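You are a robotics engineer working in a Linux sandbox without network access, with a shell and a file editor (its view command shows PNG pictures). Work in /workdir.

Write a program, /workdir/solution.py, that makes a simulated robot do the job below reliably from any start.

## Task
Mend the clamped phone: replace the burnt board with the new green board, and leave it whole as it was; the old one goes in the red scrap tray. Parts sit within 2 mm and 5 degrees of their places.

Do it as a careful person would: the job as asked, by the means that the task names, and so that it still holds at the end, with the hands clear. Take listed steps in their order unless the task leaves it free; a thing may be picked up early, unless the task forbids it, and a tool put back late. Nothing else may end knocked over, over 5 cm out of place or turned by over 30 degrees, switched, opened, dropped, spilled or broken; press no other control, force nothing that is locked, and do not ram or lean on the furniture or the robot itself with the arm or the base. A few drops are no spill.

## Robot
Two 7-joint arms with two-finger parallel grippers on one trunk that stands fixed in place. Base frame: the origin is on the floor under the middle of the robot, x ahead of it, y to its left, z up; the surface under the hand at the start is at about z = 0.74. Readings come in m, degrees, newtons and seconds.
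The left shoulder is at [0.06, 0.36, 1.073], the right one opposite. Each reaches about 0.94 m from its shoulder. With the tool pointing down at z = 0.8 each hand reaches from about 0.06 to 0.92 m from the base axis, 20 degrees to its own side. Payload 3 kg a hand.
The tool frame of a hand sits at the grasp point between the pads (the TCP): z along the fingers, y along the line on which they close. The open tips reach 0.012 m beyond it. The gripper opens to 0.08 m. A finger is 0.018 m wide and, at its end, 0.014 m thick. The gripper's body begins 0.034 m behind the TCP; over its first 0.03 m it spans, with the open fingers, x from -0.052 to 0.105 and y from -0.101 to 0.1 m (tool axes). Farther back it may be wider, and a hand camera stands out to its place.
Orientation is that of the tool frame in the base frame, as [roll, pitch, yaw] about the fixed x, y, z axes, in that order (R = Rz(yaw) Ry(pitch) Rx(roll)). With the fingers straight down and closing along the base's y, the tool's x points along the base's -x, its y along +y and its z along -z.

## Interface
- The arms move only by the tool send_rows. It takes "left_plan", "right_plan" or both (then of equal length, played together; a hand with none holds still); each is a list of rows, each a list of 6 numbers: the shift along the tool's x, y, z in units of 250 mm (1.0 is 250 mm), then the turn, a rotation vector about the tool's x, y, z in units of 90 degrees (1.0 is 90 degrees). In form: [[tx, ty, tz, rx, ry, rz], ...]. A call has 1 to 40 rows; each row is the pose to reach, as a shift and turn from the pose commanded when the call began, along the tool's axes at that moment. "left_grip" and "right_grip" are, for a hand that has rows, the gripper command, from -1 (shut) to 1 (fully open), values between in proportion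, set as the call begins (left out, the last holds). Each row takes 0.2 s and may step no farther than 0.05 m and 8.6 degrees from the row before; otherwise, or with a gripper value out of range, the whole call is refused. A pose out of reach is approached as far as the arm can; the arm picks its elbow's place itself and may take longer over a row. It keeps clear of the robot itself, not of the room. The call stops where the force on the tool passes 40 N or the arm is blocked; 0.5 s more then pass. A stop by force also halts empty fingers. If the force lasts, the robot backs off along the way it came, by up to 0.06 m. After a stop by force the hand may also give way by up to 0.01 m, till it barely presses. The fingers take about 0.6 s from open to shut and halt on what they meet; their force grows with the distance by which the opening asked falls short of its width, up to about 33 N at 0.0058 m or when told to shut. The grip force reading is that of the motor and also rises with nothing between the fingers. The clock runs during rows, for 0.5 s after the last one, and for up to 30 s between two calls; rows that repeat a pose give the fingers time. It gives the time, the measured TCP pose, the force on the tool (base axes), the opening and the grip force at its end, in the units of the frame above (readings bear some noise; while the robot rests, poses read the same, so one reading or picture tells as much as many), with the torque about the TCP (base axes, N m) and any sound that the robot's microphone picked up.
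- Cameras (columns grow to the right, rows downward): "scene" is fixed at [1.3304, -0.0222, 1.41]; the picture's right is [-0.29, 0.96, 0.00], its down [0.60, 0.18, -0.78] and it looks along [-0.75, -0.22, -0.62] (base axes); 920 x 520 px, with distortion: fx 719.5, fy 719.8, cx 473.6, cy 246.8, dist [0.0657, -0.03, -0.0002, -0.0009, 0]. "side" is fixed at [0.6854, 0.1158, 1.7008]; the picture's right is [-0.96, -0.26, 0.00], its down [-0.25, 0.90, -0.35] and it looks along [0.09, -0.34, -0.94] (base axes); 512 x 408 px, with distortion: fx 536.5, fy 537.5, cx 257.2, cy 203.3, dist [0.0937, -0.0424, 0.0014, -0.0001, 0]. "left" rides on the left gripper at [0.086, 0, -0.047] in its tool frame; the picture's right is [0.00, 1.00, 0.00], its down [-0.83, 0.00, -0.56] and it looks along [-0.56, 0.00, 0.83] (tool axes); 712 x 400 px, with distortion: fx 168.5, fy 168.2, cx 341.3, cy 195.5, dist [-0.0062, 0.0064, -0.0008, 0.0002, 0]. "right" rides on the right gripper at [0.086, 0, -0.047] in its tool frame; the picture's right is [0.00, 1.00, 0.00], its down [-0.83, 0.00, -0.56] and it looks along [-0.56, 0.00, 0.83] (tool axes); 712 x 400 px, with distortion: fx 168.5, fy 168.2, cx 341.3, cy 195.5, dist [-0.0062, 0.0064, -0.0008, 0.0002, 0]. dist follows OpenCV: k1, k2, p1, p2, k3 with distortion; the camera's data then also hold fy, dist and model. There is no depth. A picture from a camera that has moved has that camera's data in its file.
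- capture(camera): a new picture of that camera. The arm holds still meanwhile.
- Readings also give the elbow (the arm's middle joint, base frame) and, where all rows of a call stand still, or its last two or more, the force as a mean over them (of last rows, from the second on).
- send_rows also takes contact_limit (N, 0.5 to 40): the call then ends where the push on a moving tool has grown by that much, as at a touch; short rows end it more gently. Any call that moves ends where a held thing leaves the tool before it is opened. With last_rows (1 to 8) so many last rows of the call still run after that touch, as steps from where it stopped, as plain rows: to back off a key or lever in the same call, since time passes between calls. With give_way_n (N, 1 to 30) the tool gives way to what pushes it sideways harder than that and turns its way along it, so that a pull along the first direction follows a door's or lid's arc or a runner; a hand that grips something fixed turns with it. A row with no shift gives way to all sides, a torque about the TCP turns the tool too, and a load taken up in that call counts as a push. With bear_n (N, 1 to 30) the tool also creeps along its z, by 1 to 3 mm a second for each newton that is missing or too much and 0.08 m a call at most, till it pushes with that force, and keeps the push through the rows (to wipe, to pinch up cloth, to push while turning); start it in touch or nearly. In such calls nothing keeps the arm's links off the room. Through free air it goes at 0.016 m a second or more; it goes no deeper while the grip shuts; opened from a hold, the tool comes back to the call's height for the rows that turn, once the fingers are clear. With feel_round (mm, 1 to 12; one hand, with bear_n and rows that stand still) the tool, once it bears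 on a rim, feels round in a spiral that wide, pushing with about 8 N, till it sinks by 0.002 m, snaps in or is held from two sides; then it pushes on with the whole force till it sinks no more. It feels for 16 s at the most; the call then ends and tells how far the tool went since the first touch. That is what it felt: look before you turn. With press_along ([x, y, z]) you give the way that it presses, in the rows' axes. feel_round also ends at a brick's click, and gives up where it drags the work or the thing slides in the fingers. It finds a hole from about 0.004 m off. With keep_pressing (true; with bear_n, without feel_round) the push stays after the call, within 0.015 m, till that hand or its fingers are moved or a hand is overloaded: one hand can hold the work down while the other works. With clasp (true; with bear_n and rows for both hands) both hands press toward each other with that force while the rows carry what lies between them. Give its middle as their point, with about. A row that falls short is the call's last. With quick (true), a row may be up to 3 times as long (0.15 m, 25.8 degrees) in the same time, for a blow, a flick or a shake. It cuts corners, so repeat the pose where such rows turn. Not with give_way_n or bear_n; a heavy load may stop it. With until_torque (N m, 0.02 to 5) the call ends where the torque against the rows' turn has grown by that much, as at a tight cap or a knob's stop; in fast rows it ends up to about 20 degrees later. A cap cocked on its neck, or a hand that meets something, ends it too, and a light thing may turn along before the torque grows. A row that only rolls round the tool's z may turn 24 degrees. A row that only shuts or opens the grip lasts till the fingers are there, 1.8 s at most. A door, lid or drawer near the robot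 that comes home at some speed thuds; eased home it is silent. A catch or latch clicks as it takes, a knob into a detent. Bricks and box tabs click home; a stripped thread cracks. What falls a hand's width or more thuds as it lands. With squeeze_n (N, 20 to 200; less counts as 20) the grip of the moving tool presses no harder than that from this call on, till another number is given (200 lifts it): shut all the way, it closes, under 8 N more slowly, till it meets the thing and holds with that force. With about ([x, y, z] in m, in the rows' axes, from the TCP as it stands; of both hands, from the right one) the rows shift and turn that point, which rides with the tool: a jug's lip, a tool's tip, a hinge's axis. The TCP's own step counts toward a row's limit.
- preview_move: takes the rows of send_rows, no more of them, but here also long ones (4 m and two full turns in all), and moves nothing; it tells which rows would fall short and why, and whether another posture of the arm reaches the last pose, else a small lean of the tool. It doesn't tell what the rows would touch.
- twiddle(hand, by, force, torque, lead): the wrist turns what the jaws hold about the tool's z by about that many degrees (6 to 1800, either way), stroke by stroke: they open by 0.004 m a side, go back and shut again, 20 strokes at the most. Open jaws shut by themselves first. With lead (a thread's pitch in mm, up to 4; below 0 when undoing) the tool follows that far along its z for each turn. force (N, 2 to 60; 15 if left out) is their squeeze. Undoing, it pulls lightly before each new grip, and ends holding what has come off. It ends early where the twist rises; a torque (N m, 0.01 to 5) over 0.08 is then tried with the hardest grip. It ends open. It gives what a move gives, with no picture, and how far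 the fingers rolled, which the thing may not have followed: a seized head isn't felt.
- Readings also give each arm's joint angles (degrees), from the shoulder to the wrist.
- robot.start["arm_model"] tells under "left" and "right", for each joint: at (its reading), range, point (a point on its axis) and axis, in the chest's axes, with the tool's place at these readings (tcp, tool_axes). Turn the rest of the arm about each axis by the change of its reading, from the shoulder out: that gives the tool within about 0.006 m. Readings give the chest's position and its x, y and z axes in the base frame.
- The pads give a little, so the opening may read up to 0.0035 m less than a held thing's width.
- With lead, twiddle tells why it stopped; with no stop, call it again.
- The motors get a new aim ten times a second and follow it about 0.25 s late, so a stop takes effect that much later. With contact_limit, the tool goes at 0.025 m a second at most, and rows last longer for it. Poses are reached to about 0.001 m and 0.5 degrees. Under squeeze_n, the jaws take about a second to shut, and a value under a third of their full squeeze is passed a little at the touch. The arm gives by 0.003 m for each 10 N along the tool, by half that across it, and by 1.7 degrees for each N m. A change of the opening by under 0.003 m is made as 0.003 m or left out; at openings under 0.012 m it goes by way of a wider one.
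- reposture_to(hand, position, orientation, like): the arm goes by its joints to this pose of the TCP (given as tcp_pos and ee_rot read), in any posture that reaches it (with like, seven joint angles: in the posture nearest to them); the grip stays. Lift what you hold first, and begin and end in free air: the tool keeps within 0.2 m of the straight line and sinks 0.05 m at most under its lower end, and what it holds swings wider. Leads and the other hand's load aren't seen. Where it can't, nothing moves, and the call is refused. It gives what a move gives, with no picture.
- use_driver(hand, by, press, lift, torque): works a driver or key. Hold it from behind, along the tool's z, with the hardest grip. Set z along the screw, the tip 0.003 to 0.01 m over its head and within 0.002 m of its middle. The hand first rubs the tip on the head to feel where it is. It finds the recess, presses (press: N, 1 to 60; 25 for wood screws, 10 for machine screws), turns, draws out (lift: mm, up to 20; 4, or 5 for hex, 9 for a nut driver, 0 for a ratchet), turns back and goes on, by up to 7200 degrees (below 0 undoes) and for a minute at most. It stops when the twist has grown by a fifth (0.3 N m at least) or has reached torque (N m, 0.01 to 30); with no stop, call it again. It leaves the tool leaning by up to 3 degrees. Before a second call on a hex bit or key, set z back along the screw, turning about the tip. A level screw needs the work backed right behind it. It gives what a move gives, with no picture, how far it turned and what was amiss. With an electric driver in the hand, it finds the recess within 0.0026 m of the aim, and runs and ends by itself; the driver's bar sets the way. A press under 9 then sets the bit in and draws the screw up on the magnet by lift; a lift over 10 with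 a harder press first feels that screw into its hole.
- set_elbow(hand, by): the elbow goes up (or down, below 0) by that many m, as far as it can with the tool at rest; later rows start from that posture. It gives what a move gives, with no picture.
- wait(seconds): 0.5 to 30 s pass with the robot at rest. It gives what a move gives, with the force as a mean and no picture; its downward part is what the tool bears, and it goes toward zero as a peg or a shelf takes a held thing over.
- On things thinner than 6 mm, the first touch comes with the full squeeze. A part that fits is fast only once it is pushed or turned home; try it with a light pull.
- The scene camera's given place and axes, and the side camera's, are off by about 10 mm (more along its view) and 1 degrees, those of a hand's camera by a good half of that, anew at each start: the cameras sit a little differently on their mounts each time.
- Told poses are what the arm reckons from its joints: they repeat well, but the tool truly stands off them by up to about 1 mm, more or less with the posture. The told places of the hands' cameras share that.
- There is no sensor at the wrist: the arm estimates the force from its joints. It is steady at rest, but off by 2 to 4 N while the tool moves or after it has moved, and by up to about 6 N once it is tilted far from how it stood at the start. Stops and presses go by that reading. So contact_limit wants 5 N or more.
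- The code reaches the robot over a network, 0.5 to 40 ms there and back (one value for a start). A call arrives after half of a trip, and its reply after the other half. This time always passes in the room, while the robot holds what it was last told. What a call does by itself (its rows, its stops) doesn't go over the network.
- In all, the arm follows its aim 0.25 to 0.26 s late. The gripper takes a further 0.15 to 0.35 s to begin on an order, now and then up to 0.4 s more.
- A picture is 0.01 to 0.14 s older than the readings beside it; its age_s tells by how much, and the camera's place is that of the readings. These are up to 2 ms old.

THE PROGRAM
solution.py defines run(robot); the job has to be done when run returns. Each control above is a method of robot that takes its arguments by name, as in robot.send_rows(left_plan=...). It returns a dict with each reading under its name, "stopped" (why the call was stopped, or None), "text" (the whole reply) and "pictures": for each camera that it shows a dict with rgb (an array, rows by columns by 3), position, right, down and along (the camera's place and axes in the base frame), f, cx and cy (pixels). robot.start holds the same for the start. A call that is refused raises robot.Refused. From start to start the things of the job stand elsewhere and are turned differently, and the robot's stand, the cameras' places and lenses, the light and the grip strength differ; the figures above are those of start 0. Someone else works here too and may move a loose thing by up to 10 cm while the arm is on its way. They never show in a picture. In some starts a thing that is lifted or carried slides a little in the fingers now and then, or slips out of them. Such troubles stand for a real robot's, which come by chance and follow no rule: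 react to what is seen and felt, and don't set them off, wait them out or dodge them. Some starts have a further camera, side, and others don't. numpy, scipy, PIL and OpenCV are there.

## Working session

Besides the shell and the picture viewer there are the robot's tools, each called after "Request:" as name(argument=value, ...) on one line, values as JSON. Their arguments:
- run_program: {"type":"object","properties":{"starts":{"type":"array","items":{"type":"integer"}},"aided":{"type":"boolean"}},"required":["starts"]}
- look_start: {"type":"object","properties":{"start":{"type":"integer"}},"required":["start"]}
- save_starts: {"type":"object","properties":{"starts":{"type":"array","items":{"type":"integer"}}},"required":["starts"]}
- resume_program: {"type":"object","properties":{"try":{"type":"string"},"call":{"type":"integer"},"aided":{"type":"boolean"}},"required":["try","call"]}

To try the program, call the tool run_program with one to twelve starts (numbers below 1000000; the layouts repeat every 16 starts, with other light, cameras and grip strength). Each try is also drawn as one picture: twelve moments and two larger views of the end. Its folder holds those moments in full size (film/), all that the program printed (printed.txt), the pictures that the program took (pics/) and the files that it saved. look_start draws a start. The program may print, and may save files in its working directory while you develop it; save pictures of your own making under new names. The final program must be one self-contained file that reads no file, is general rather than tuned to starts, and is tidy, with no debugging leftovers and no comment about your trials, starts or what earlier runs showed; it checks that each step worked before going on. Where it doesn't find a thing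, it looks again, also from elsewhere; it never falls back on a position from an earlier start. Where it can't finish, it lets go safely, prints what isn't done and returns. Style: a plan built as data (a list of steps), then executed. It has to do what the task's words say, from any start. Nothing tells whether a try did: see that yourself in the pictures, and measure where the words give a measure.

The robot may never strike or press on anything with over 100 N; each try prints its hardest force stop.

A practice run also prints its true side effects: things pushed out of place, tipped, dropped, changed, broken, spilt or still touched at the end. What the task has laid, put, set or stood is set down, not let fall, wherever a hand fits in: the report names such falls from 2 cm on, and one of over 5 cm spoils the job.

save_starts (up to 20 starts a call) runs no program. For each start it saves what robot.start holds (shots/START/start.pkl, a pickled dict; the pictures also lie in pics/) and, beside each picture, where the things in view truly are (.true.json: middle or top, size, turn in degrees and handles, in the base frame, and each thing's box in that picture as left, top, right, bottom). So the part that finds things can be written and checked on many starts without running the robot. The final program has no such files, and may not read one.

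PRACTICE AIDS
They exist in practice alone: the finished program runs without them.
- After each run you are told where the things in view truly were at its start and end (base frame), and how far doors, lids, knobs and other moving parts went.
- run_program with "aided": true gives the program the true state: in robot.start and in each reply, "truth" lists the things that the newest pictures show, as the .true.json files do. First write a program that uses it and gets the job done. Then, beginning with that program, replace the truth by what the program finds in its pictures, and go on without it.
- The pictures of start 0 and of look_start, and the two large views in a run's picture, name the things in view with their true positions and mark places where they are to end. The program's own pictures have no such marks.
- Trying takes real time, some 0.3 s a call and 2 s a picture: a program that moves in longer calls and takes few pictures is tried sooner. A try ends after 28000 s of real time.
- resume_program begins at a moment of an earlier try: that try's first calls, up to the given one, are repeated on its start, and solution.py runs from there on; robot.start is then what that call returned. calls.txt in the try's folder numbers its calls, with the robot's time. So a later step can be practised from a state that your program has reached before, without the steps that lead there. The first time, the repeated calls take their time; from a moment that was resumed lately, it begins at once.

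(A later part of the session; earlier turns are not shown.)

```bash
cd /workdir && cat src/e_parts.py src/f_arm.py src/g_bench.py
```

```text
# ------------------------------------------------------------------ the things of the job
# Lengths in mm. A part's frame lies under its middle, x toward the keypad's end of the phone. The vice's frame
# lies on the mat, under the phone's middle.

BLUE, GREEN, SOOT = (0.4, 0.52, 0.88), (0.44, 0.77, 0.54), (0.51, 0.64, 0.48)
WHITE, PALE, KEYS, STEEL = (1.4, 1.4, 1.4), (1.15, 1.16, 1.18), (1.1, 1.12, 1.2), (1.05, 1.05, 1.05)
DARK, GLASS, SHADE = (0.4, 0.4, 0.42), (0.31, 0.35, 0.4), (0.48, 0.57, 0.58)
STAIN, SCORCH, CHAR = (1.1, 1.05, 1.0), (0.86, 0.78, 0.66), (0.46, 0.44, 0.41)
RED, BACKGROUND = (1.05, 0.32, 0.3), (0.62, 0.78, 0.8)
KEY_PITCH = (7.6, 11.35)
KEY_ROWS = np.arange(-2, 3) * KEY_PITCH[0] - 3
KEY_MIXUPS = [shift(*step * MM) for step in np.r_[np.diag(KEY_PITCH), -np.diag(KEY_PITCH)]] + [shift(-6 * MM) @ turn("z", 180)]


@dataclass(eq=False)
class Thing:
    """A thing's shape and looks.

    seat is its place in the vice's frame, grips are the fingertips' heights when it is pinched from above and
    from below, and aside is where it is best laid down.
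    """
    name: str
    size: tuple
    drawing: Edges
    faces: list
    seat: np.ndarray = field(default_factory=shift)
    grips: tuple = (0, 0)
    aside: tuple = (200, 290)

    def solid(self, pose):
        length, width, height = self.size
        return block(pose, -length / 2, length / 2, -width / 2, width / 2, 0, height)

    @cached_property
    def underside(self):
        return lattice(-self.size[0] / 2, self.size[0] / 2, -self.size[1] / 2, self.size[1] / 2, 0, 5)

    @cached_property
    def hull(self):
        return np.vstack([self.underside, self.underside + self.size[2] * MM * UP])

    def middle(self, pose):
        return place_points(pose, self.size[2] / 2 * MM * UP)

    def face(self, pose):
        return self.faces[-1 if face_down(pose) else 0]

    def misfit(self, pose, views, within=()):
        return float(self.face(pose).compare(pose[None], views, within)[0][0])

    def likeness(self, pose, views):
        return float(self.face(pose).likeness(pose[None], views)[0])


def upper(length, width, z, colour, *patches):
    """A slab's face at the height z, with a strip of background round it."""
    ground = (-length / 2 - 4, length / 2 + 4, width / 2 + 4, BACKGROUND)
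    return Face(shift(z=z * MM), [ground, (-length / 2, length / 2, width / 2, colour), *patches])


def lower(*sketch, stress=COLOURS):
    face = upper(*sketch)
    return Face(face.pose @ OVER, face.patches, stress)


def window(x0, x1, half):
    point, out = rectangle(x0, x1, half)
    return slab((point, -out), 11.8, 13, "blue", BRIGHTER)


def holes(x, y, bottom, top, channel):
    outline = joined([circle(x, side * y, 1.6) for side in (-1, 1)])
    return edges(outline, top, channel, DARKER, weight=0.5) + edges(outline, bottom, channel, DARKER, weight=0.5, face=-1)


def key_grid():
    along, across = KEY_PITCH
    rows = [line((x, y - 3.5), (x, y + 3.5), (1, 0)) for x in KEY_ROWS[1:] - along / 2 for y in (-across, 0, across)]
    columns = [line((x - 2, y), (x + 2, y), (0, 1), 1.4) for x in KEY_ROWS for y in (-across / 2, across / 2)]
    return edges(joined(rows + columns), 6.7, "light", GROOVE)


def key_patches():
    outer, middle = ([(x - 3.3, x + 3.3, half, KEYS) for x in KEY_ROWS] for half in (16.4, 5.1))
    return [(-23.5, 17.5, 19, DARK), *outer, (-23.5, 17.5, 6.3, DARK), *middle]


def red_key(pose, views):
    """How clearly the red key shows where a pose of the keypad would have it; the rest of the grid repeats itself."""
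    keys = np.array([lattice(KEY_ROWS[0] - 1.5, KEY_ROWS[0] + 1.5, y - 1.5, y + 1.5, 7, 1) for y in (KEY_PITCH[1], 0)])
    red, plain = np.mean([sample(view.channel("red"), view.project(place_points(pose, keys))) for view in views], axis=(0, 2))
    return float(np.clip(red - plain, 0, 0.12))


def board_edges():
    return (edges(rectangle(3, 47, 19.1, 2.5, 1.5), 3.4, "white", BRIGHTER)
            + edges(rectangle(-35, 35, 15, 2.5), 0, "white", BRIGHTER, face=-1)
            + slab(rectangle(-55, 55, 22, 5), 1.8, 3.4, "olive", BRIGHTER, 0.5) + holes(50, 13, 1.8, 3.4, "olive"))


def key_base():
    outline = rectangle(-23.3, 17.3, 18.65, 3)
    return edges(outline, 4.8, "light", DARKER, BRINK, 0.5) + edges(outline, 2, "light", DARKER, FOOT, 0.5)


WINDOWS = (3, 47, 19, SHADE), (-44, -6, 18, SHADE)
COVER = Thing(
    "front cover", (120, 52, 13),
    window(3.4, 46.6, 19.55) + edges(rectangle(-43.6, -6.3, 17.75), 13, "blue", DARKER)
    + edges(rectangle(-43.6, -6.3, 17.75), 11.8, "blue", DARKER, face=-1)
    + slab(rectangle(-59.9, 59.9, 25.9, 9), 0, 11.3, "blue", BRIGHTER, 0.5),
    [upper(120, 52, 11, BLUE, *WINDOWS), lower(120, 52, 7, BLUE, *WINDOWS)],
    seat=shift(z=30.2 * MM), grips=(2.5, 9), aside=(275, 220))
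KEYPAD = Thing(
    "keypad", (54, 46, 7),
    key_grid() + key_base() + slab(rectangle(-27, 27, 23, 4), 0, 2, "white", BRIGHTER, 0.5) + holes(22.5, 13, 0, 2, "white"),
    [Face(shift(z=6.5 * MM), [(-24, 20, 19, STEEL), *key_patches()], DETAIL), lower(54, 46, 0, PALE, stress=SMOOTH)],
    seat=shift(27.5 * MM, 0, 37.3 * MM), grips=(0.5, 4), aside=(180, 160))
SCREEN = Thing(
    "screen", (53, 46, 4),
    edges(rectangle(-17.8, 24.9, 20, 2, 1.5), 4, "light", DARKER)
    + slab(rectangle(-26.5, 26.5, 23, 4), 0, 4, "white", BRIGHTER, 0.5) + holes(-22, 17, 0, 4, "white"),
    [upper(53, 46, 4, PALE, (-18, 24.5, 20, GLASS)), lower(53, 46, 0, PALE, stress=SMOOTH)],
    seat=shift(-28 * MM, 0, 37.2 * MM), grips=(0.7, 3.4), aside=(100, 120))
BURNT = Thing(
    "burnt board", (110, 44, 3.4), board_edges(),
    [upper(110, 44, 3.4, SOOT, (-32, -10, 10, CHAR), (3, 47, 19, STAIN), (9, 40, 12, SCORCH)),
     lower(110, 44, 1, GREEN, (-35, 35, 15, STEEL))],
    seat=shift(z=34 * MM), grips=(-0.5, 3.4))
NEW = Thing(
    "new board", BURNT.size, BURNT.drawing,
    [upper(110, 44, 3.4, GREEN, (3, 47, 19, WHITE)), BURNT.faces[1]],
    seat=BURNT.seat, grips=BURNT.grips)
TRAY = Thing(
    "scrap tray", (150, 76, 18),
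    edges(rectangle(-74.7, 74.7, 37.7, 10, 3), 16.5, "red", BRIGHTER, BRINK)
    + edges(rectangle(-73, 73, 36, 10, 3), 1.5, "red", BRIGHTER, FOOT, 0.3),
    [upper(150, 76, 17, RED)])
VICE = Thing(
    "vice", (160, 110, 9.2),
    edges(rectangle(-80, 80, 55, 6, 3), 9, "teal", DARKER)
    + edges(rectangle(61.5, 69, 15, 1.5, 1.5), 29, "brass", BRIGHTER, BRINK)
    + edges(rectangle(-69, -61.5, 15, 1.5, 3), 29, "brass", BRIGHTER, BRINK), [])
PHONE = Thing(
    "phone", (120, 52, 43.2), COVER.drawing.moved(COVER.seat) + key_grid().moved(KEYPAD.seat),
    [Face(shift(z=43.2 * MM), [(-60, 60, 26, BLUE), (3, 47, 20, DARK), (6, 44, 17, PALE), (-44, -6, 18, GLASS)])])
PARTS = (COVER, KEYPAD, SCREEN, BURNT, NEW)
TWINS = {BURNT: NEW, NEW: BURNT, SCREEN: KEYPAD, KEYPAD: SCREEN}
GOES_IN_AFTER = {NEW: (), SCREEN: (NEW,), KEYPAD: (SCREEN,), COVER: (SCREEN, KEYPAD)}

MAT = (-155, 135, -250, 250, -8, 0)
VICE_BODY = [(-60, 60, -26, 26, 9.2, 30), (-55, 55, -21, 21, 30, 33), (-69, 69, -15, 15, 9.2, 28.5),
             (69, 82, -7, 7, 12, 27)]
PINS = [(x - 1.3, x + 1.3, y - 1.3, y + 1.3, 33, 41) for x, y in ((50, 13), (50, -13), (-50, 17), (-50, -17))]
PADS = [(-30, 30, 112, 132, 0, 8)]
TRAY_WALLS = [(-75, 75, -38, 38, 0, 4), (-75, 75, -38, -35, 0, 18), (-75, 75, 35, 38, 0, 18),
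              (-75, -72, -38, 38, 0, 18), (72, 75, -38, 38, 0, 18)]
LEAFLET = shift(-170 * MM, 0, -8 * MM) @ turn("y", 56), (-330, 0, -230, 230, -100, 0)


# ------------------------------------------------------------------ the arm

TIP = 12.3
ROW_UNITS = np.r_[np.full(3, 0.25), np.full(3, np.pi / 2)]
SHOULDERS = {"left": np.array([0.06, 0.36]), "right": np.array([0.06, -0.36])}
BODY = np.vstack([lattice(-52, 105, -101, 101, -34, 16), lattice(-60, 120, -105, 105, -100, 60)])


class Setback(Exception):
    """A step went wrong in a way that a new attempt may mend."""


def fingers(opening):
    """Points on the fingers' ends and backs, in the tool's frame."""
    inner = opening / 2 / MM
    one = np.vstack([lattice(-9, 9, inner, inner + 14, TIP, 4.5), lattice(-10, 10, inner + 20, inner + 20, -6, 10),
                     lattice(-10, 10, inner + 27, inner + 27, -20, 10)])
    return np.vstack([one, one * (1, -1, 1)])


class Arm:
    """One arm with its camera.

    aim is the pose that the arm was last told, pose the one that it measures, and wrist the last joint's turn about
    the tool's z, counted from the middle of its range. strained means that its posture has kept it from a move.
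    """

    def __init__(self, robot, side):
        self.robot, self.side = robot, side
        self.camera = Camera(robot.start["pictures"][side])
        model = robot.start["arm_model"][side]
        self.wrist_middle = np.mean(model["range"][-1])
        self.wrist_sense = np.sign(np.dot(model["axis"][-1], model["tool_axes"][2]))
        self.sounds = []
        self.read(robot.start)
        self.aim, self.halted, self.strained = self.pose, False, False

    def read(self, reply):
        rotation = Rotation.from_euler("xyz", reply[f"{self.side}_ee_rot"], degrees=True)
        self.pose = frame(rotation.as_matrix(), reply[f"{self.side}_tcp_pos"])
        self.opening = reply[f"{self.side}_gripper_width"]
        self.force = np.array(reply[f"{self.side}_contact_force"])
        self.wrist = self.wrist_sense * (reply[f"{self.side}_joint angles"][-1] - self.wrist_middle)
        self.sounds += re.findall("[a-z]+", str(reply.get("heard") or ""))

    def plan(self, poses):
        """The poses as rows; a turn that passes half a circle goes on counting."""
        steps = [difference(self.aim, pose) for pose in poses]
        for before, step in zip(steps, steps[1:]):
            if np.linalg.norm(step[3:] - before[3:]) > np.pi:
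                step[3:] *= 1 - 2 * np.pi / np.linalg.norm(step[3:])
        return {f"{self.side}_plan": [(step / ROW_UNITS).tolist() for step in steps]}

    def spin(self, goal):
        """The turn about the vertical that leads to goal's heading without passing the wrist's stop."""
        wanted = self.wrist - (heading(goal) - heading(self.aim))
        return self.wrist - ((wanted + 180) % 360 - 180)

    def way_to(self, goal, count):
        """Poses at even steps from the aim to goal."""
        spin = self.spin(goal)
        start = frame((turn("z", spin) @ self.aim)[:3, :3], self.aim[:3, 3])
        poses = [(between(start, goal, share), turn("z", spin * (share - 1))) for share in np.linspace(0, 1, count + 1)]
        return [frame((back @ pose)[:3, :3], pose[:3, 3]) for pose, back in poses]

    def reaches(self, *poses):
        rows = self.way_to(poses[0], 3)[1:] + list(poses[1:])
        return "fall short" not in self.robot.preview_move(**self.plan(rows))["text"]

    def play(self, poses, opening=None, **options):
        """Sends the poses as rows; tells why they were not all reached, or None."""
        if opening is not None:
            options[f"{self.side}_grip"] = float(np.clip(opening / 0.04 - 1, -1, 1))
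        while poses:
            count = next((k for k, pose in enumerate(poses[:40]) if angle(self.aim, pose) > 170), 40)
            batch, poses = poses[:count], poses[count:]
            reply = self.robot.send_rows(**self.plan(batch), **options)
            self.read(reply)
            why = reply["stopped"] or ("out of reach" if "out of reach" in reply["text"] else None)
            self.aim = self.pose if why else batch[-1]
            if why:
                self.halted = True
                self.strained |= "reach" in why or "blocked" in why
                return why
        return None

    def rows(self, goals, pace):
        poses = [self.aim]
        for goal in goals:
            start = poses[-1]
            count = max(1, math.ceil(distance(start, goal) / pace), math.ceil(angle(start, goal) / 6))
            poses += [between(start, goal, (k + 1) / count) for k in range(count)]
        return poses[1:]

    def push(self, goal, pace=0.003, **options):
        """A move that may end in touch."""
        return self.play(self.rows([goal], pace) + [goal], **options)

    def move(self, *goals, pace=0.03, **options):
        """A move through free air, after which the arm stands still."""
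        unsure, self.halted = self.halted, False
        why = self.play(self.rows(goals, pace) + [goals[-1]] * 2, **options)
        if why:
            raise Setback(f"the arm stopped: {why}")
        self.aim = between(self.aim, self.pose, 1.0 if unsure else 0.3)

    def straighten(self):
        """Brings the arm, high over the bench, back into a posture like the one that it started in."""
        place = [0.6, 0.4 * SHOULDERS[self.side][1], 1.0]
        self.play(self.rows([raised(self.aim, 0.06), frame(self.aim[:3, :3], place)], 0.03))
        with suppress(self.robot.Refused):
            like = list(self.robot.start[f"{self.side}_joint angles"])
            self.read(self.robot.reposture_to(hand=self.side, position=place, orientation=[180, 0, 180], like=like))
        self.aim, self.halted, self.strained = self.pose, True, False

    def grip(self, opening):
        self.play([self.aim], opening)

    def look(self):
        picture = self.robot.capture(camera=self.side)["pictures"][self.side]
        return View(picture, self.camera, self.pose, self.opening)

    def stretch(self, pose):
        return float(np.linalg.norm(pose[:2, 3] - SHOULDERS[self.side]))

    def drawn_in(self, pose, stretch=0.785):
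        """The pose, moved toward the shoulder where it lies too far out."""
        excess = max(0.0, 1 - stretch / self.stretch(pose))
        return shift(*(excess * (SHOULDERS[self.side] - pose[:2, 3]))) @ pose


# ------------------------------------------------------------------ what stands where

TABLE = 0.74


class Bench:
    """What is known of the bench.

    where holds the loose things' poses as last seen, put the spots where they were laid down, lost the poses near
    which to search for the missing ones, and taken the places where something unknown was felt.
    """

    def __init__(self):
        self.vice, self.where, self.put, self.lost, self.taken = None, {}, {}, {}, []

    def lose(self, thing, near):
        self.where.pop(thing, None)
        self.lost[thing] = near

    def seat(self, part):
        return self.vice @ part.seat

    def seated(self, part, pose=None):
        """Whether no corner of the part is off its place in the phone; the cover may still stand a little proud."""
        pose = self.where.get(part) if pose is None else pose
        if pose is None:
            return False
        off = (place_points(inverse(self.seat(part)) @ pose, part.underside) - part.underside) / MM
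        return abs(off[:, :2]).max() < 1.8 and -2.5 < off[:, 2].min() and off[:, 2].max() < (2.9 if part is COVER else 1.7)

    def on_phone(self, part):
        points = place_points(inverse(self.vice) @ self.where[part], part.underside) / MM
        return bool(((abs(points[:, 0]) < 62) & (abs(points[:, 1]) < 28)).any())

    def in_tray(self, part, pose):
        points = abs(place_points(inverse(self.where[TRAY]) @ pose, part.underside)) / MM
        return bool((points.max(axis=0) < (74, 37, 13)).all())

    def solids(self, skip=()):
        """What may hide a thing from the camera."""
        solids = [block(self.vice, *corners) for corners in VICE_BODY]
        for thing, pose in self.where.items():
            if thing not in skip:
                solids += [block(pose, *wall) for wall in TRAY_WALLS] if thing is TRAY else [thing.solid(pose)]
        return solids

    def ground(self, points, skip=(), margin=0.0):
        """The height of whatever lies under each point, things being taken as wider by margin."""
        fixed = [VICE.solid(self.vice), block(self.vice @ LEAFLET[0], *LEAFLET[1])]
        fixed += [block(self.vice, *corners) for corners in [MAT] + PINS + PADS]
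        height = np.full(points.shape[:-1], self.vice[2, 3] + MAT[4] * MM)
        for solid in fixed + self.taken + self.solids(skip):
            enter, leave = crossing(solid, points, UP, margin)
            height = np.where(enter < leave, np.maximum(height, points[..., 2] + leave), height)
        return height

    def gap(self, pose, points, skip=(), margin=0.0):
        """How far points that ride with a pose are above what lies under them."""
        placed = place_points(pose, points)
        return float((placed[:, 2] - self.ground(placed, skip, margin)).min())

    def above(self, tool, points, clearance):
        """The tool's pose, raised where need be to clear everything, also a loose thing that has been moved."""
        placed = place_points(tool, points)
        ground = np.maximum(self.ground(placed, margin=0.012), self.vice[2, 3] + TRAY.size[2] * MM)
        return raised(tool, max(0.0, clearance - (placed[:, 2] - ground).min()))

    def route(self, poses, points, clearance):
        """The poses, raised to one arch that keeps the points just clear of everything."""
        heights = np.array([self.above(pose, points, clearance)[2, 3] for pose in poses])
        heights = np.minimum(np.maximum.accumulate(heights), np.maximum.accumulate(heights[::-1])[::-1])
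        return [at_height(pose, z) for pose, z in zip(poses, heights)]

    def floor(self, part, pose):
        """The height of the ground at a pose if it is level under the fingers and nowhere higher round the part."""
        length, width, _ = part.size
        middle, whole = (self.ground(place_points(levelled(pose), lattice(-x, x, -y, y, 0, 4)), [part], MM)
                         for x, y in ((15, width / 2 + 25), (length / 2 + 6, width / 2 + 4)))
        top = max(middle.max(), whole.max())
        return float(middle.mean()) if top - middle.min() < MM and top < self.vice[2, 3] + MM else None

    def free_spots(self, part):
        """Places to lay the part down, the most fitting first."""
        places = lattice(-100, 300, 0, 300, 0, 10)
        for place in places[np.argsort(np.linalg.norm(places[:, :2] / MM - part.aside, axis=1))]:
            spot = self.vice @ shift(*place)
            floor = self.floor(part, spot)
            if floor is not None:
                yield at_height(spot, floor)

    def dropped(self, part, pose):
        """The pose, lowered or raised until the part rests on what lies under it."""
        return raised(pose, -self.gap(pose, part.hull, [part], -0.003))

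    def settled(self, part, pose):
        """A measured pose, put right in height and lean where it is plain what the part rests on."""
        if part is not TRAY and self.seated(part, pose):
            return at_height(levelled(pose), self.seat(part)[2, 3])
        rest = self.dropped(part, levelled(pose))
        return rest if slope(pose) < 3.5 and distance(rest, pose) < 0.002 else pose

    def slide(self, part, way):
        """The poses that a part takes, a centimetre apart, as it is shoved one way until it would have to climb."""
        poses = [self.dropped(part, self.where[part])]
        while len(poses) < 15:
            onward = shift(*way * 0.01) @ poses[-1]
            flat = shift(*(part.middle(onward) - part.middle(levelled(onward)))) @ levelled(onward)
            rest = min((self.dropped(part, pose) for pose in (flat, onward)), key=lambda pose: part.middle(pose)[2])
            if part.middle(rest)[2] > min(part.middle(pose)[2] for pose in poses) + 0.003:
                break
            poses.append(rest)
        return poses
```

```bash
cd /workdir && cat src/h_sight.py src/i_hand.py
```

```text
# ------------------------------------------------------------------ finding and measuring things

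ALL_ROUND = range(0, 360, 10)
SURE = 0.5


def best(results):
    return max(results, key=lambda result: result[1], default=(None, 0.0))


def find_phone(view, near, radius, turns):
    """The phone's pose by one picture of a camera that may be a centimetre or two off its told place."""
    top = PHONE.faces[0]
    planes = [raised(near @ top.pose, z * MM) for z in (-16, -8, 0, 8, 16)]
    results = []
    for phone, _ in top.search(view, planes, radius, turns, keep=2):
        cover, _ = fit(COVER.drawing, phone @ COVER.seat, [view], spread(5, 5, 8, 1, 1, 4), (6, 4, 2.5))
        results.append(fit(PHONE.drawing, cover @ inverse(COVER.seat), [view], spread(5, 5, 5, 2, 2, 3), (1.5,) * 3))
    return best(results)


def calibrate(views, sightings, height=None):
    """Sets the camera's seat so that its sightings of the phone agree, and gives the phone's pose.

    Pictures from above can't tell the camera's height from the phone's, so the latter may be given.
    """
    marks = lattice(-45, 45, -20, 20, PHONE.size[2], 90)
    first = levelled(sightings[0]) if height is None else at_height(levelled(sightings[0]), height)
    leeway = spread(30, 30, 30 if height is None else 0.01, 0.03, 0.03, 10)
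    pixels = [view.project(place_points(pose, marks)) for view, pose in zip(views, sightings)]

    def misses(step):
        points = place_points(first @ nudge(step[:6]), marks)
        return np.concatenate([(view.project(points, view.told @ nudge(step[6:])) - seen).ravel()
                               for view, seen in zip(views, pixels)] + [0.2 * step / np.r_[leeway, MOUNT]])

    step = least_squares(misses, np.zeros(12), x_scale=MM, loss="soft_l1").x
    views[0].camera.mount = nudge(step[6:])
    return fit(PHONE.drawing, first @ nudge(step[:6]), views, leeway, (1.5,) * 3, calibrate=True)


def refine(bench, thing, guess, views, reaches=(5, 3, 2, 1.5)):
    """Fits a thing near guess and gives its pose and score; one that lies almost level is taken as level."""
    solids = bench.solids([thing]) if thing is not TRAY else []
    solids = [solid for solid in solids if thing is not COVER or solid[0][2, 3] > guess[2, 3] + 0.012]
    pose, score = fit(thing.drawing, guess, views, spread(6, 6, 6, 8, 8, 8), reaches, solids)
    if slope(pose) < (5 if thing is TRAY else 2):
        pose, score = fit(thing.drawing, levelled(pose), views, LYING, (1.5, 1.5), solids)
    return pose, score


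def measure(bench, thing, guess, views):
    """Refines a guess, and the poses that look much like it, and gives the best."""
    if thing is not KEYPAD or face_down(guess):
        return best(refine(bench, thing, guess @ turn("z", degrees), views) for degrees in (0, 180))
    results = [refine(bench, thing, guess, views)]
    results += [refine(bench, thing, results[0][0] @ mixup, views, (3, 2, 1.5)) for mixup in KEY_MIXUPS]
    return max(results, key=lambda result: result[1] + red_key(result[0], views))


def mistaken(bench, thing, pose, views):
    """Whether a part's twin explains the pictures better, be it at the same pose or where it is known to lie."""
    twin = TWINS.get(thing)
    if twin is None or (twin.drawing is not thing.drawing and not face_down(pose)):
        return False
    known = bench.where.get(twin)
    if known is not None and twin.drawing is thing.drawing and not face_down(known):
        both = thing.solid(pose), twin.solid(known)
        shared = np.mean(np.less(*crossing(both[1], place_points(pose, thing.underside), UP)))
        if shared > 0.45 and twin.misfit(known, views, both) < 0.8 * thing.misfit(pose, views, both):
            return True
    expected = known is not None and distance(known, pose) < 0.012
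    return twin.misfit(pose, views) < (1.05 if expected else 0.8) * thing.misfit(pose, views)


def merit(bench, thing, pose, score, views):
    """How far to believe a fit: the colours must agree, and the thing must rest on something."""
    if mistaken(bench, thing, pose, views):
        return 0.0
    points = place_points(pose, thing.hull)
    gaps = (points[:, 2] - bench.ground(points, [thing], -0.002)) / MM
    rests = np.mean(gaps > -4 - thing.size[2]) ** 2 * (1.0 if gaps.min() < 6 else 0.6)
    return score ** 2 * max(thing.likeness(pose, views), 0.0) * rests


def weigh(bench, thing, guess, views):
    pose, score = measure(bench, thing, guess, views)
    return pose, merit(bench, thing, pose, score, views)


def resting_planes(bench, centre):
    """Where a fallen thing's upper face may lie, in groups with a radius: level, or leaning on the phone."""
    ground = at_height(level(centre, 0), bench.vice[2, 3])
    ramps = [bench.vice @ turn("z", side) @ shift(brink * MM, 0, 0.04) @ turn("y", degrees) @ shift(0.02)
             for side, brink in ((0, 66), (90, 26), (180, 66), (270, 26)) for degrees in (30, 58)]
    near = distance(ground, bench.vice) < 0.17
    return [([raised(ground, z * MM) for z in (-3, 10, 24, 38)], 0.15), (ramps if near else [], 0.07)]


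def best_sides(bench, pose):
    """The two sides, as turns in the vice's frame, from which a thing's upper face shows best."""
    normal = (inverse(bench.vice) @ pose)[:3, 2] * (-1 if face_down(pose) else 1)
    return sorted((0, 90, 180, 270), key=lambda way: way / 700 - normal @ turn("z", way)[:3, 0])[:2]


def hunt(bench, thing, views, places):
    """Matches for a thing on the given planes, either side up, with their merit; the best comes first."""
    results = []
    for face, view, (planes, radius) in product(thing.faces, views, places):
        facing = [plane for plane in planes if (inverse(plane) @ view.pose)[2, 3] > 0.4 * distance(plane, view.pose)]
        for guess, likeness in face.search(view, facing, radius, ALL_ROUND, keep=3):
            if likeness > 0.3:
                starts = [guess] if thing is TRAY else [guess, face.settle(guess, views)]
                results += [weigh(bench, thing, start, views) for start in starts]
    return sorted(results, key=lambda result: -result[1])


def in_hand(part, hold, view):
    """The part's pose in the tool's frame, looked for at hold and where it may have slid to, with its score."""
    drawing, leeway, results = part.drawing.moved(hold), spread(6, 1.5, 6, 0.5, 8, 0.5), []
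    for along, down, pitch in product((0, -6, 6), (0, 4, 8, 12), (0, -7, 7)):
        guess = view.tool @ shift(along * MM, 0, down * MM) @ turn("y", pitch)
        results.append(fit(drawing, guess, [view], leeway, (4, 2.5, 1.5, 1.5)))
        if results[-1][1] > 0.7:
            break
    tool, score = best(results)
    return inverse(view.tool) @ tool @ hold, score


# ------------------------------------------------------------------ handling parts

@dataclass(frozen=True)
class Grasp:
    """A way to pinch a part, in mm and degrees.

    way is the hand's turn on the part, x the fingers' place along it, higher their height over the usual one,
    pitch and roll their lean about and across the line on which they close, and room their distance from the part
    before they shut. piece, where they don't span the whole part, is the length, width and place of what they do.
    """
    way: float = 0
    x: float = 0
    higher: float = 0
    pitch: float = 0
    roll: float = 0
    room: float = 7
    piece: tuple = ()

    def spans(self, part):
        """The part's size along the fingers' width and between the fingers."""
        length, width, _ = self.piece or part.size
        return (length, width) if self.way % 180 == 0 else (width, length)

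    def opening(self, part, room=None):
        return (self.spans(part)[1] * math.cos(math.radians(self.roll)) + 2 * (self.room if room is None else room)) * MM

    def hold(self, part, from_below):
        """The part's pose in the tool's frame."""
        middle = shift(self.piece[2] * MM if self.piece else 0, 0, part.grips[from_below] * MM)
        pitch, roll = (abs(math.sin(math.radians(degrees))) for degrees in (self.pitch, self.roll))
        tips = (middle @ turn("x", 180 * from_below) @ turn("z", self.way) @ shift(self.x * MM, 0, (self.higher + 9 * pitch) * MM)
                @ turn("y", self.pitch) @ turn("x", self.roll))
        return inverse(tips @ shift(z=(TIP - roll * self.spans(part)[1] / 2) * MM) @ OVER)

    @property
    def square(self):
        return self.way % 180 == 0 and abs(self.x) <= 16 and self.pitch == self.roll == 0

    @property
    def awkwardness(self):
        leans = abs(self.pitch) / 15 + abs(self.roll) / 4
        return abs(self.x) / 4 + (7 - self.room) + abs(self.higher) + leans + 12 * (not self.square)


PLACES_ALONG = (0, 8, -8, 16, -16, 28, -28, 36, -36, 43, -43)
BEYOND_WINDOW = (13.4, 38, 53.3)


def grasps_for(part, pose, rooms):
    """The ways to pinch a part that lies at pose; where it slopes, the fingers may stand more upright than it."""
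    grasps = []
    for way in (0, 180, 90, 270):
        along, across = np.degrees(np.arcsin((pose @ turn("x", 180 * face_down(pose)) @ turn("z", way))[2, :2]))
        pitches = [0] + [share * np.clip(along, -45, 45) for share in (0.35, 0.7, 1) if abs(along) > 10]
        rolls = [0] + [-np.clip(share * across, -25, 25) for share in (0.5, 1) if abs(across) > 5]
        for x, pitch, roll, room in product(PLACES_ALONG, pitches, rolls, rooms):
            heights = (-6, -3) if pitch else (0, 1.5, 3) if roll else (0, 0.6)
            grasps += [Grasp(way, x, higher, pitch, roll, room) for higher in heights]
            if part is COVER and way % 180 and not face_down(pose):
                grasps += [Grasp(way, x, higher, pitch, roll, room, BEYOND_WINDOW) for higher in (1, 4)]
    return [grasp for grasp in grasps if abs(grasp.x) + 10 < grasp.spans(part)[0] / 2 and grasp.opening(part) < 0.078]


class Hand(Arm):
    """An arm at the bench.

    While it holds a part, hold is the part's pose in the tool's frame. tried are the tool's poses at the pinches
    and shoves that it has begun since it last had hold of something.
    """

    def __init__(self, robot, side, bench):
        super().__init__(robot, side)
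        self.bench, self.home = bench, level((0.58, 0.92 * SHOULDERS[side][1], TABLE + 0.27), 180) @ OVER
        self.part = self.hold = self.grasp = self.view = None
        self.tried = []

    def outline(self, opening):
        points = [BODY, fingers(opening), fingers(self.opening)]
        return np.vstack(points + ([place_points(self.hold, self.part.hull)] if self.part else []))

    def travel(self, goal, opening=None, clearance=0.012):
        """Goes to the goal or, if it lies low, to above it."""
        count = math.ceil(max(1, distance(self.aim, goal) / 0.02, abs(self.spin(goal)) / 6, angle(self.aim, goal) / 6))
        points = self.outline(self.opening if opening is None else opening)
        route = self.bench.route(self.way_to(goal, count), points, clearance)
        if distance(self.aim, route[0]) > 0.004:
            self.move(route[0])
        self.move(*route, opening=opening)

    def go_home(self):
        self.move(raised(self.aim, 0.05))
        self.travel(self.home)

    def point_level(self, tool):
        """Brings the tool to a level pose, from behind and with the camera on top."""
        behind = tool @ shift(z=-0.18)
        self.travel(behind @ turn("y", -90))
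        self.move(behind, tool @ shift(z=-0.03))
        self.move(tool, pace=0.008)

    def point_down(self):
        """Backs the tool out of a level pose."""
        if slope(self.aim) > 70:
            behind = self.aim @ shift(z=-0.18)
            self.move(self.aim @ shift(z=-0.03), pace=0.008)
            self.move(behind, behind @ turn("y", -90))

    def look_at(self, place, way=0.0, back=0.03, height=0.055, opening=None):
        """A picture of a place, with the camera on the side that way names in the vice's frame."""
        tool = level(place, heading(self.bench.vice) + way) @ shift(-back, 0, height) @ OVER
        self.travel(self.drawn_in(tool), opening)
        self.view = self.look()
        return self.view

    def untried(self, tool):
        return all(distance(tool, old) > 0.005 or 20 < angle(tool, old) < 160 for old in self.tried)

    def roomy_grasps(self, part, pose, rooms=(7, 4, 2.5)):
        """The grasps for which there is room round a part at pose, the handiest first, each with the tool's pose."""
        bench, options = self.bench, []
        for grasp in grasps_for(part, pose, rooms):
            tool = pose @ inverse(grasp.hold(part, face_down(pose)))
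            if tilt(tool) > 130 and self.stretch(tool @ shift(z=-0.2)) < 0.82 and self.untried(tool):
                options.append((grasp.awkwardness + angle(tool, bench.vice @ OVER) / 25 + slope(tool) / 8, grasp, tool))
        for _, grasp, tool in sorted(options, key=lambda option: option[0]):
            tips = np.vstack([fingers(grasp.opening(part)), fingers(grasp.opening(part, 2))])
            if (bench.gap(tool, tips, [part], MM) > -0.9 * MM and bench.gap(tool, BODY) > 0.5 * MM
                    and bench.gap(tool @ shift(z=-0.008), np.vstack([tips, BODY]), [part]) > 0):
                yield grasp, tool

    def choose_grasp(self, part):
        """The handiest grasp for which there is room and reach, or None."""
        options = islice(self.roomy_grasps(part, self.bench.where[part]), 30)
        return next((grasp for grasp, tool in options if self.reaches(raised(tool, 0.04), tool)), None)

    def pinch(self, part, grasp):
        """Comes over the part, looks at it once more, and shuts the fingers on it."""
        bench, first, pose = self.bench, self.view, self.bench.where[part]
        hold, opening = grasp.hold(part, face_down(pose)), grasp.opening(part)
        self.travel(pose @ inverse(hold) @ shift(z=-0.008), opening, 0.007)
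        view = self.look()
        checked, score = refine(bench, part, pose, [view], (2.5, 1.5))
        if score < 0.35 or distance(checked, pose) > 0.005:
            raise Setback(f"the {part.name} has moved")
        pose, _ = refine(bench, part, pose, [first, view], (1.5, 1.5))
        pose = bench.settled(part, pose)
        tool = pose @ inverse(hold)
        on_floor = bench.gap(tool, fingers(opening), [part]) < 1.6 * MM and not bench.seated(part, pose)
        self.tried.append(tool)
        self.move(tool @ shift(z=-0.008), pace=0.015)
        self.push(tool @ shift(z=1.5 * MM * on_floor), contact_limit=10)
        sunk = difference(tool, self.pose)[2]
        if sunk > -0.002:
            if on_floor:
                self.push(tool @ shift(z=sunk - 0.2 * MM))
            self.grip(0)
            if grasp.opening(part, -1.8) < self.opening < (grasp.spans(part)[1] + 1.5) * MM:
                self.part, self.grasp, self.hold, self.tried = part, grasp, inverse(self.pose) @ pose, []
                self.hold[1, 3] = hold[1, 3]
                del bench.where[part]
                return
            self.grip(opening)
        self.push(self.aim @ shift(z=-0.015))
        raise Setback(f"the fingers missed the {part.name}")

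    def lift(self):
        self.move(raised(self.aim, 0.012), pace=0.003)
        self.travel(self.aim, clearance=0.014)
        self.check_hold()

    def lost_hold(self):
        return self.part is not None and self.opening < self.grasp.opening(self.part, -2)

    def check_hold(self):
        """Makes sure that the part is still in the fingers and notes how it sits there."""
        part = self.part
        if self.lost_hold():
            raise Setback(f"the {part.name} has slipped out of the fingers")
        if self.camera.calibrated:
            self.view = self.look()
            hold, score = in_hand(part, self.hold, self.view)
            moved = place_points(hold, part.underside) - place_points(self.hold, part.underside)
            if score > SURE and np.linalg.norm(moved, axis=1).max() > 2.2 * MM:
                self.hold = hold

    def carry(self, pose):
        """Brings the held part over a pose."""
        self.travel(pose @ inverse(self.hold), clearance=0.014)
        self.check_hold()

    def release(self, room=4.0):
        part = self.part
        self.bench.where[part] = self.pose @ self.hold
        self.push(at_height(self.aim, self.pose[2, 3]))
        self.grip((self.grasp.spans(part)[1] + 2 * room) * MM)
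        self.part = None
        self.move(raised(self.aim, 0.016), pace=0.008)

    def laid(self, spot):
        """The poses in which the held part may lie on a spot, the one that needs the least turn first."""
        flat = spot @ shift(z=self.part.size[2] * MM) @ OVER if face_down(OVER @ self.hold) else spot
        poses = [flat @ turn("z", degrees) for degrees in (0, 180, 90, 270)]
        return sorted(poses, key=lambda pose: abs(self.spin(pose @ inverse(self.hold))))

    def lowest(self, pose):
        """The tool's pose, with the fingers abreast, that brings the held part as close down to a pose as there is room for."""
        tool = pose @ inverse(self.hold)
        tool = tool @ turn("x", math.degrees(math.atan(-tool[2, 1] / tool[2, 2])))
        return raised(tool, -self.bench.gap(tool, self.outline(self.opening + 0.008)))

    def set_down(self, *others):
        """Lays the held part on a free spot within the reach of this hand and of the others."""
        part, bench = self.part, self.bench
        spots = (spot for spot in bench.free_spots(part) if all(hand.stretch(spot) < 0.745 for hand in (self, *others)))
        for pose in (pose for spot in islice(spots, 40) for pose in self.laid(spot)):
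            tool = self.lowest(pose)
            gentle = bench.floor(part, pose) is not None and bench.gap(tool @ self.hold, part.hull) < 0.012
            if gentle and self.reaches(raised(tool, 0.05), tool):
                break
        else:
            raise Setback(f"there is no room for the {part.name}")
        self.carry(tool @ self.hold)
        tool = self.lowest(pose)
        self.move(raised(tool, 0.02), pace=0.015)
        self.push(raised(tool, -0.002), contact_limit=10)
        if self.pose[2, 3] > tool[2, 3] + (0.004 if self.grasp.square else 0.012):
            bench.taken.append(part.solid(self.pose @ self.hold))
            raise Setback(f"something lies where the {part.name} should go")
        self.release()
        bench.where[part] = bench.put[part] = pose
        if slope(tool) > 20:
            self.straighten()

    def insert(self):
        """Lowers the held part into its seat, feeling round where it comes to stand on the pins."""
        tool = self.bench.seat(self.part) @ inverse(self.hold)
        self.move(self.bench.above(tool, place_points(self.hold, self.part.underside), 0.003), pace=0.006)
        self.push(raised(tool, -0.002), pace=0.002, contact_limit=20)
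        for radius in (1.5, 2.5):
            if self.pose[2, 3] - tool[2, 3] > (2.3 if self.part is COVER else 1.2) * MM and not self.lost_hold():
                spiral = [turn("z", 45 * k)[:3, 0] * radius * MM * k / 16 for k in range(1, 17)]
                self.play([shift(*step) @ self.aim for step in spiral] + [self.aim] * 2)
        self.release()

    def shove_path(self, part, way, length):
        """The tool's poses for shoving a part one way by its edge, or None where there is no room or reach."""
        bench, pose, tips = self.bench, self.bench.where[part], fingers(0.0)
        hull, left = place_points(pose, part.hull), np.cross(UP, way)
        degrees = math.degrees(math.atan2(way[1], way[0]))
        stances = sorted((turn("z", degrees + more) @ OVER for more in (0, 90, 180, 270)), key=lambda s: angle(s, bench.vice @ OVER))
        stances += [turn("z", degrees + 180) @ OVER @ turn("y", lean) for lean in (15, 30) if self.stretch(pose) > 0.78]
        for aside, stance in product((0, 6, -6, 12, -12), stances):
            middle = part.middle(pose) + aside * MM * left
            tool = shift(*middle) @ stance @ shift(z=-TIP * MM)
            edge = hull[abs((hull - middle) @ left) < 0.01]
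            edge = edge[edge @ way < (edge @ way).min() + 0.004]
            back = (place_points(tool, tips[tips[:, 2] > 0]) @ way).max() - (hull @ way).min() + 0.004
            path = [shift(*way * (step - back)) @ tool for step in np.linspace(0, length + 0.004, 12)]
            sink = min(bench.gap(row, np.vstack([tips, BODY]), [part], 1.5 * MM) for row in path) - 0.6 * MM
            path = [raised(row, -sink) for row in path]
            catches = edge[:, 2].max() - (middle[2] - sink) > 1.5 * MM
            if catches and self.untried(path[0]) and self.reaches(raised(path[0], 0.03), path[0], path[-1]):
                return path
        return None

    def shove(self, part, arrived):
        """Shoves a part to where it has arrived or can be pinched, or at least a good way toward the open."""
        bench, pose = self.bench, self.bench.where[part]
        axes = [pose[:2, 0], pose[:2, 1], bench.vice[:2, 0], bench.vice[:2, 1]]
        options = []
        for axis, sign in product(axes, (1, -1)):
            way = sign * np.r_[axis, 0] / np.linalg.norm(axis)
            if all(way @ other < 0.98 for _, other, _ in options):
                poses = bench.slide(part, way)
                ends = (k for k, end in enumerate(poses) if k > 1 and (arrived(end) or any(self.roomy_grasps(part, end, [7]))))
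                count = next(ends, None)
                options.append((count or 30 - len(poses) + 100 * self.stretch(poses[-1]), way, poses[:(count or 6) + 2]))
        for _, way, poses in sorted(options, key=lambda option: option[0]):
            path = len(poses) > 2 and self.shove_path(part, way, 0.01 * (len(poses) - 1))
            if path:
                break
        else:
            raise Setback(f"the fingers can't get at the {part.name}")
        self.tried.append(path[0])
        self.travel(path[0], 0.0)
        if not self.push(path[0], contact_limit=6):
            bench.lose(part, poses[-1])
            self.push(path[-1], contact_limit=12)
        self.move(shift(*way * -0.003) @ self.aim, raised(self.aim, 0.03), pace=0.008)
        if slope(self.aim) > 20:
            self.straighten()
```

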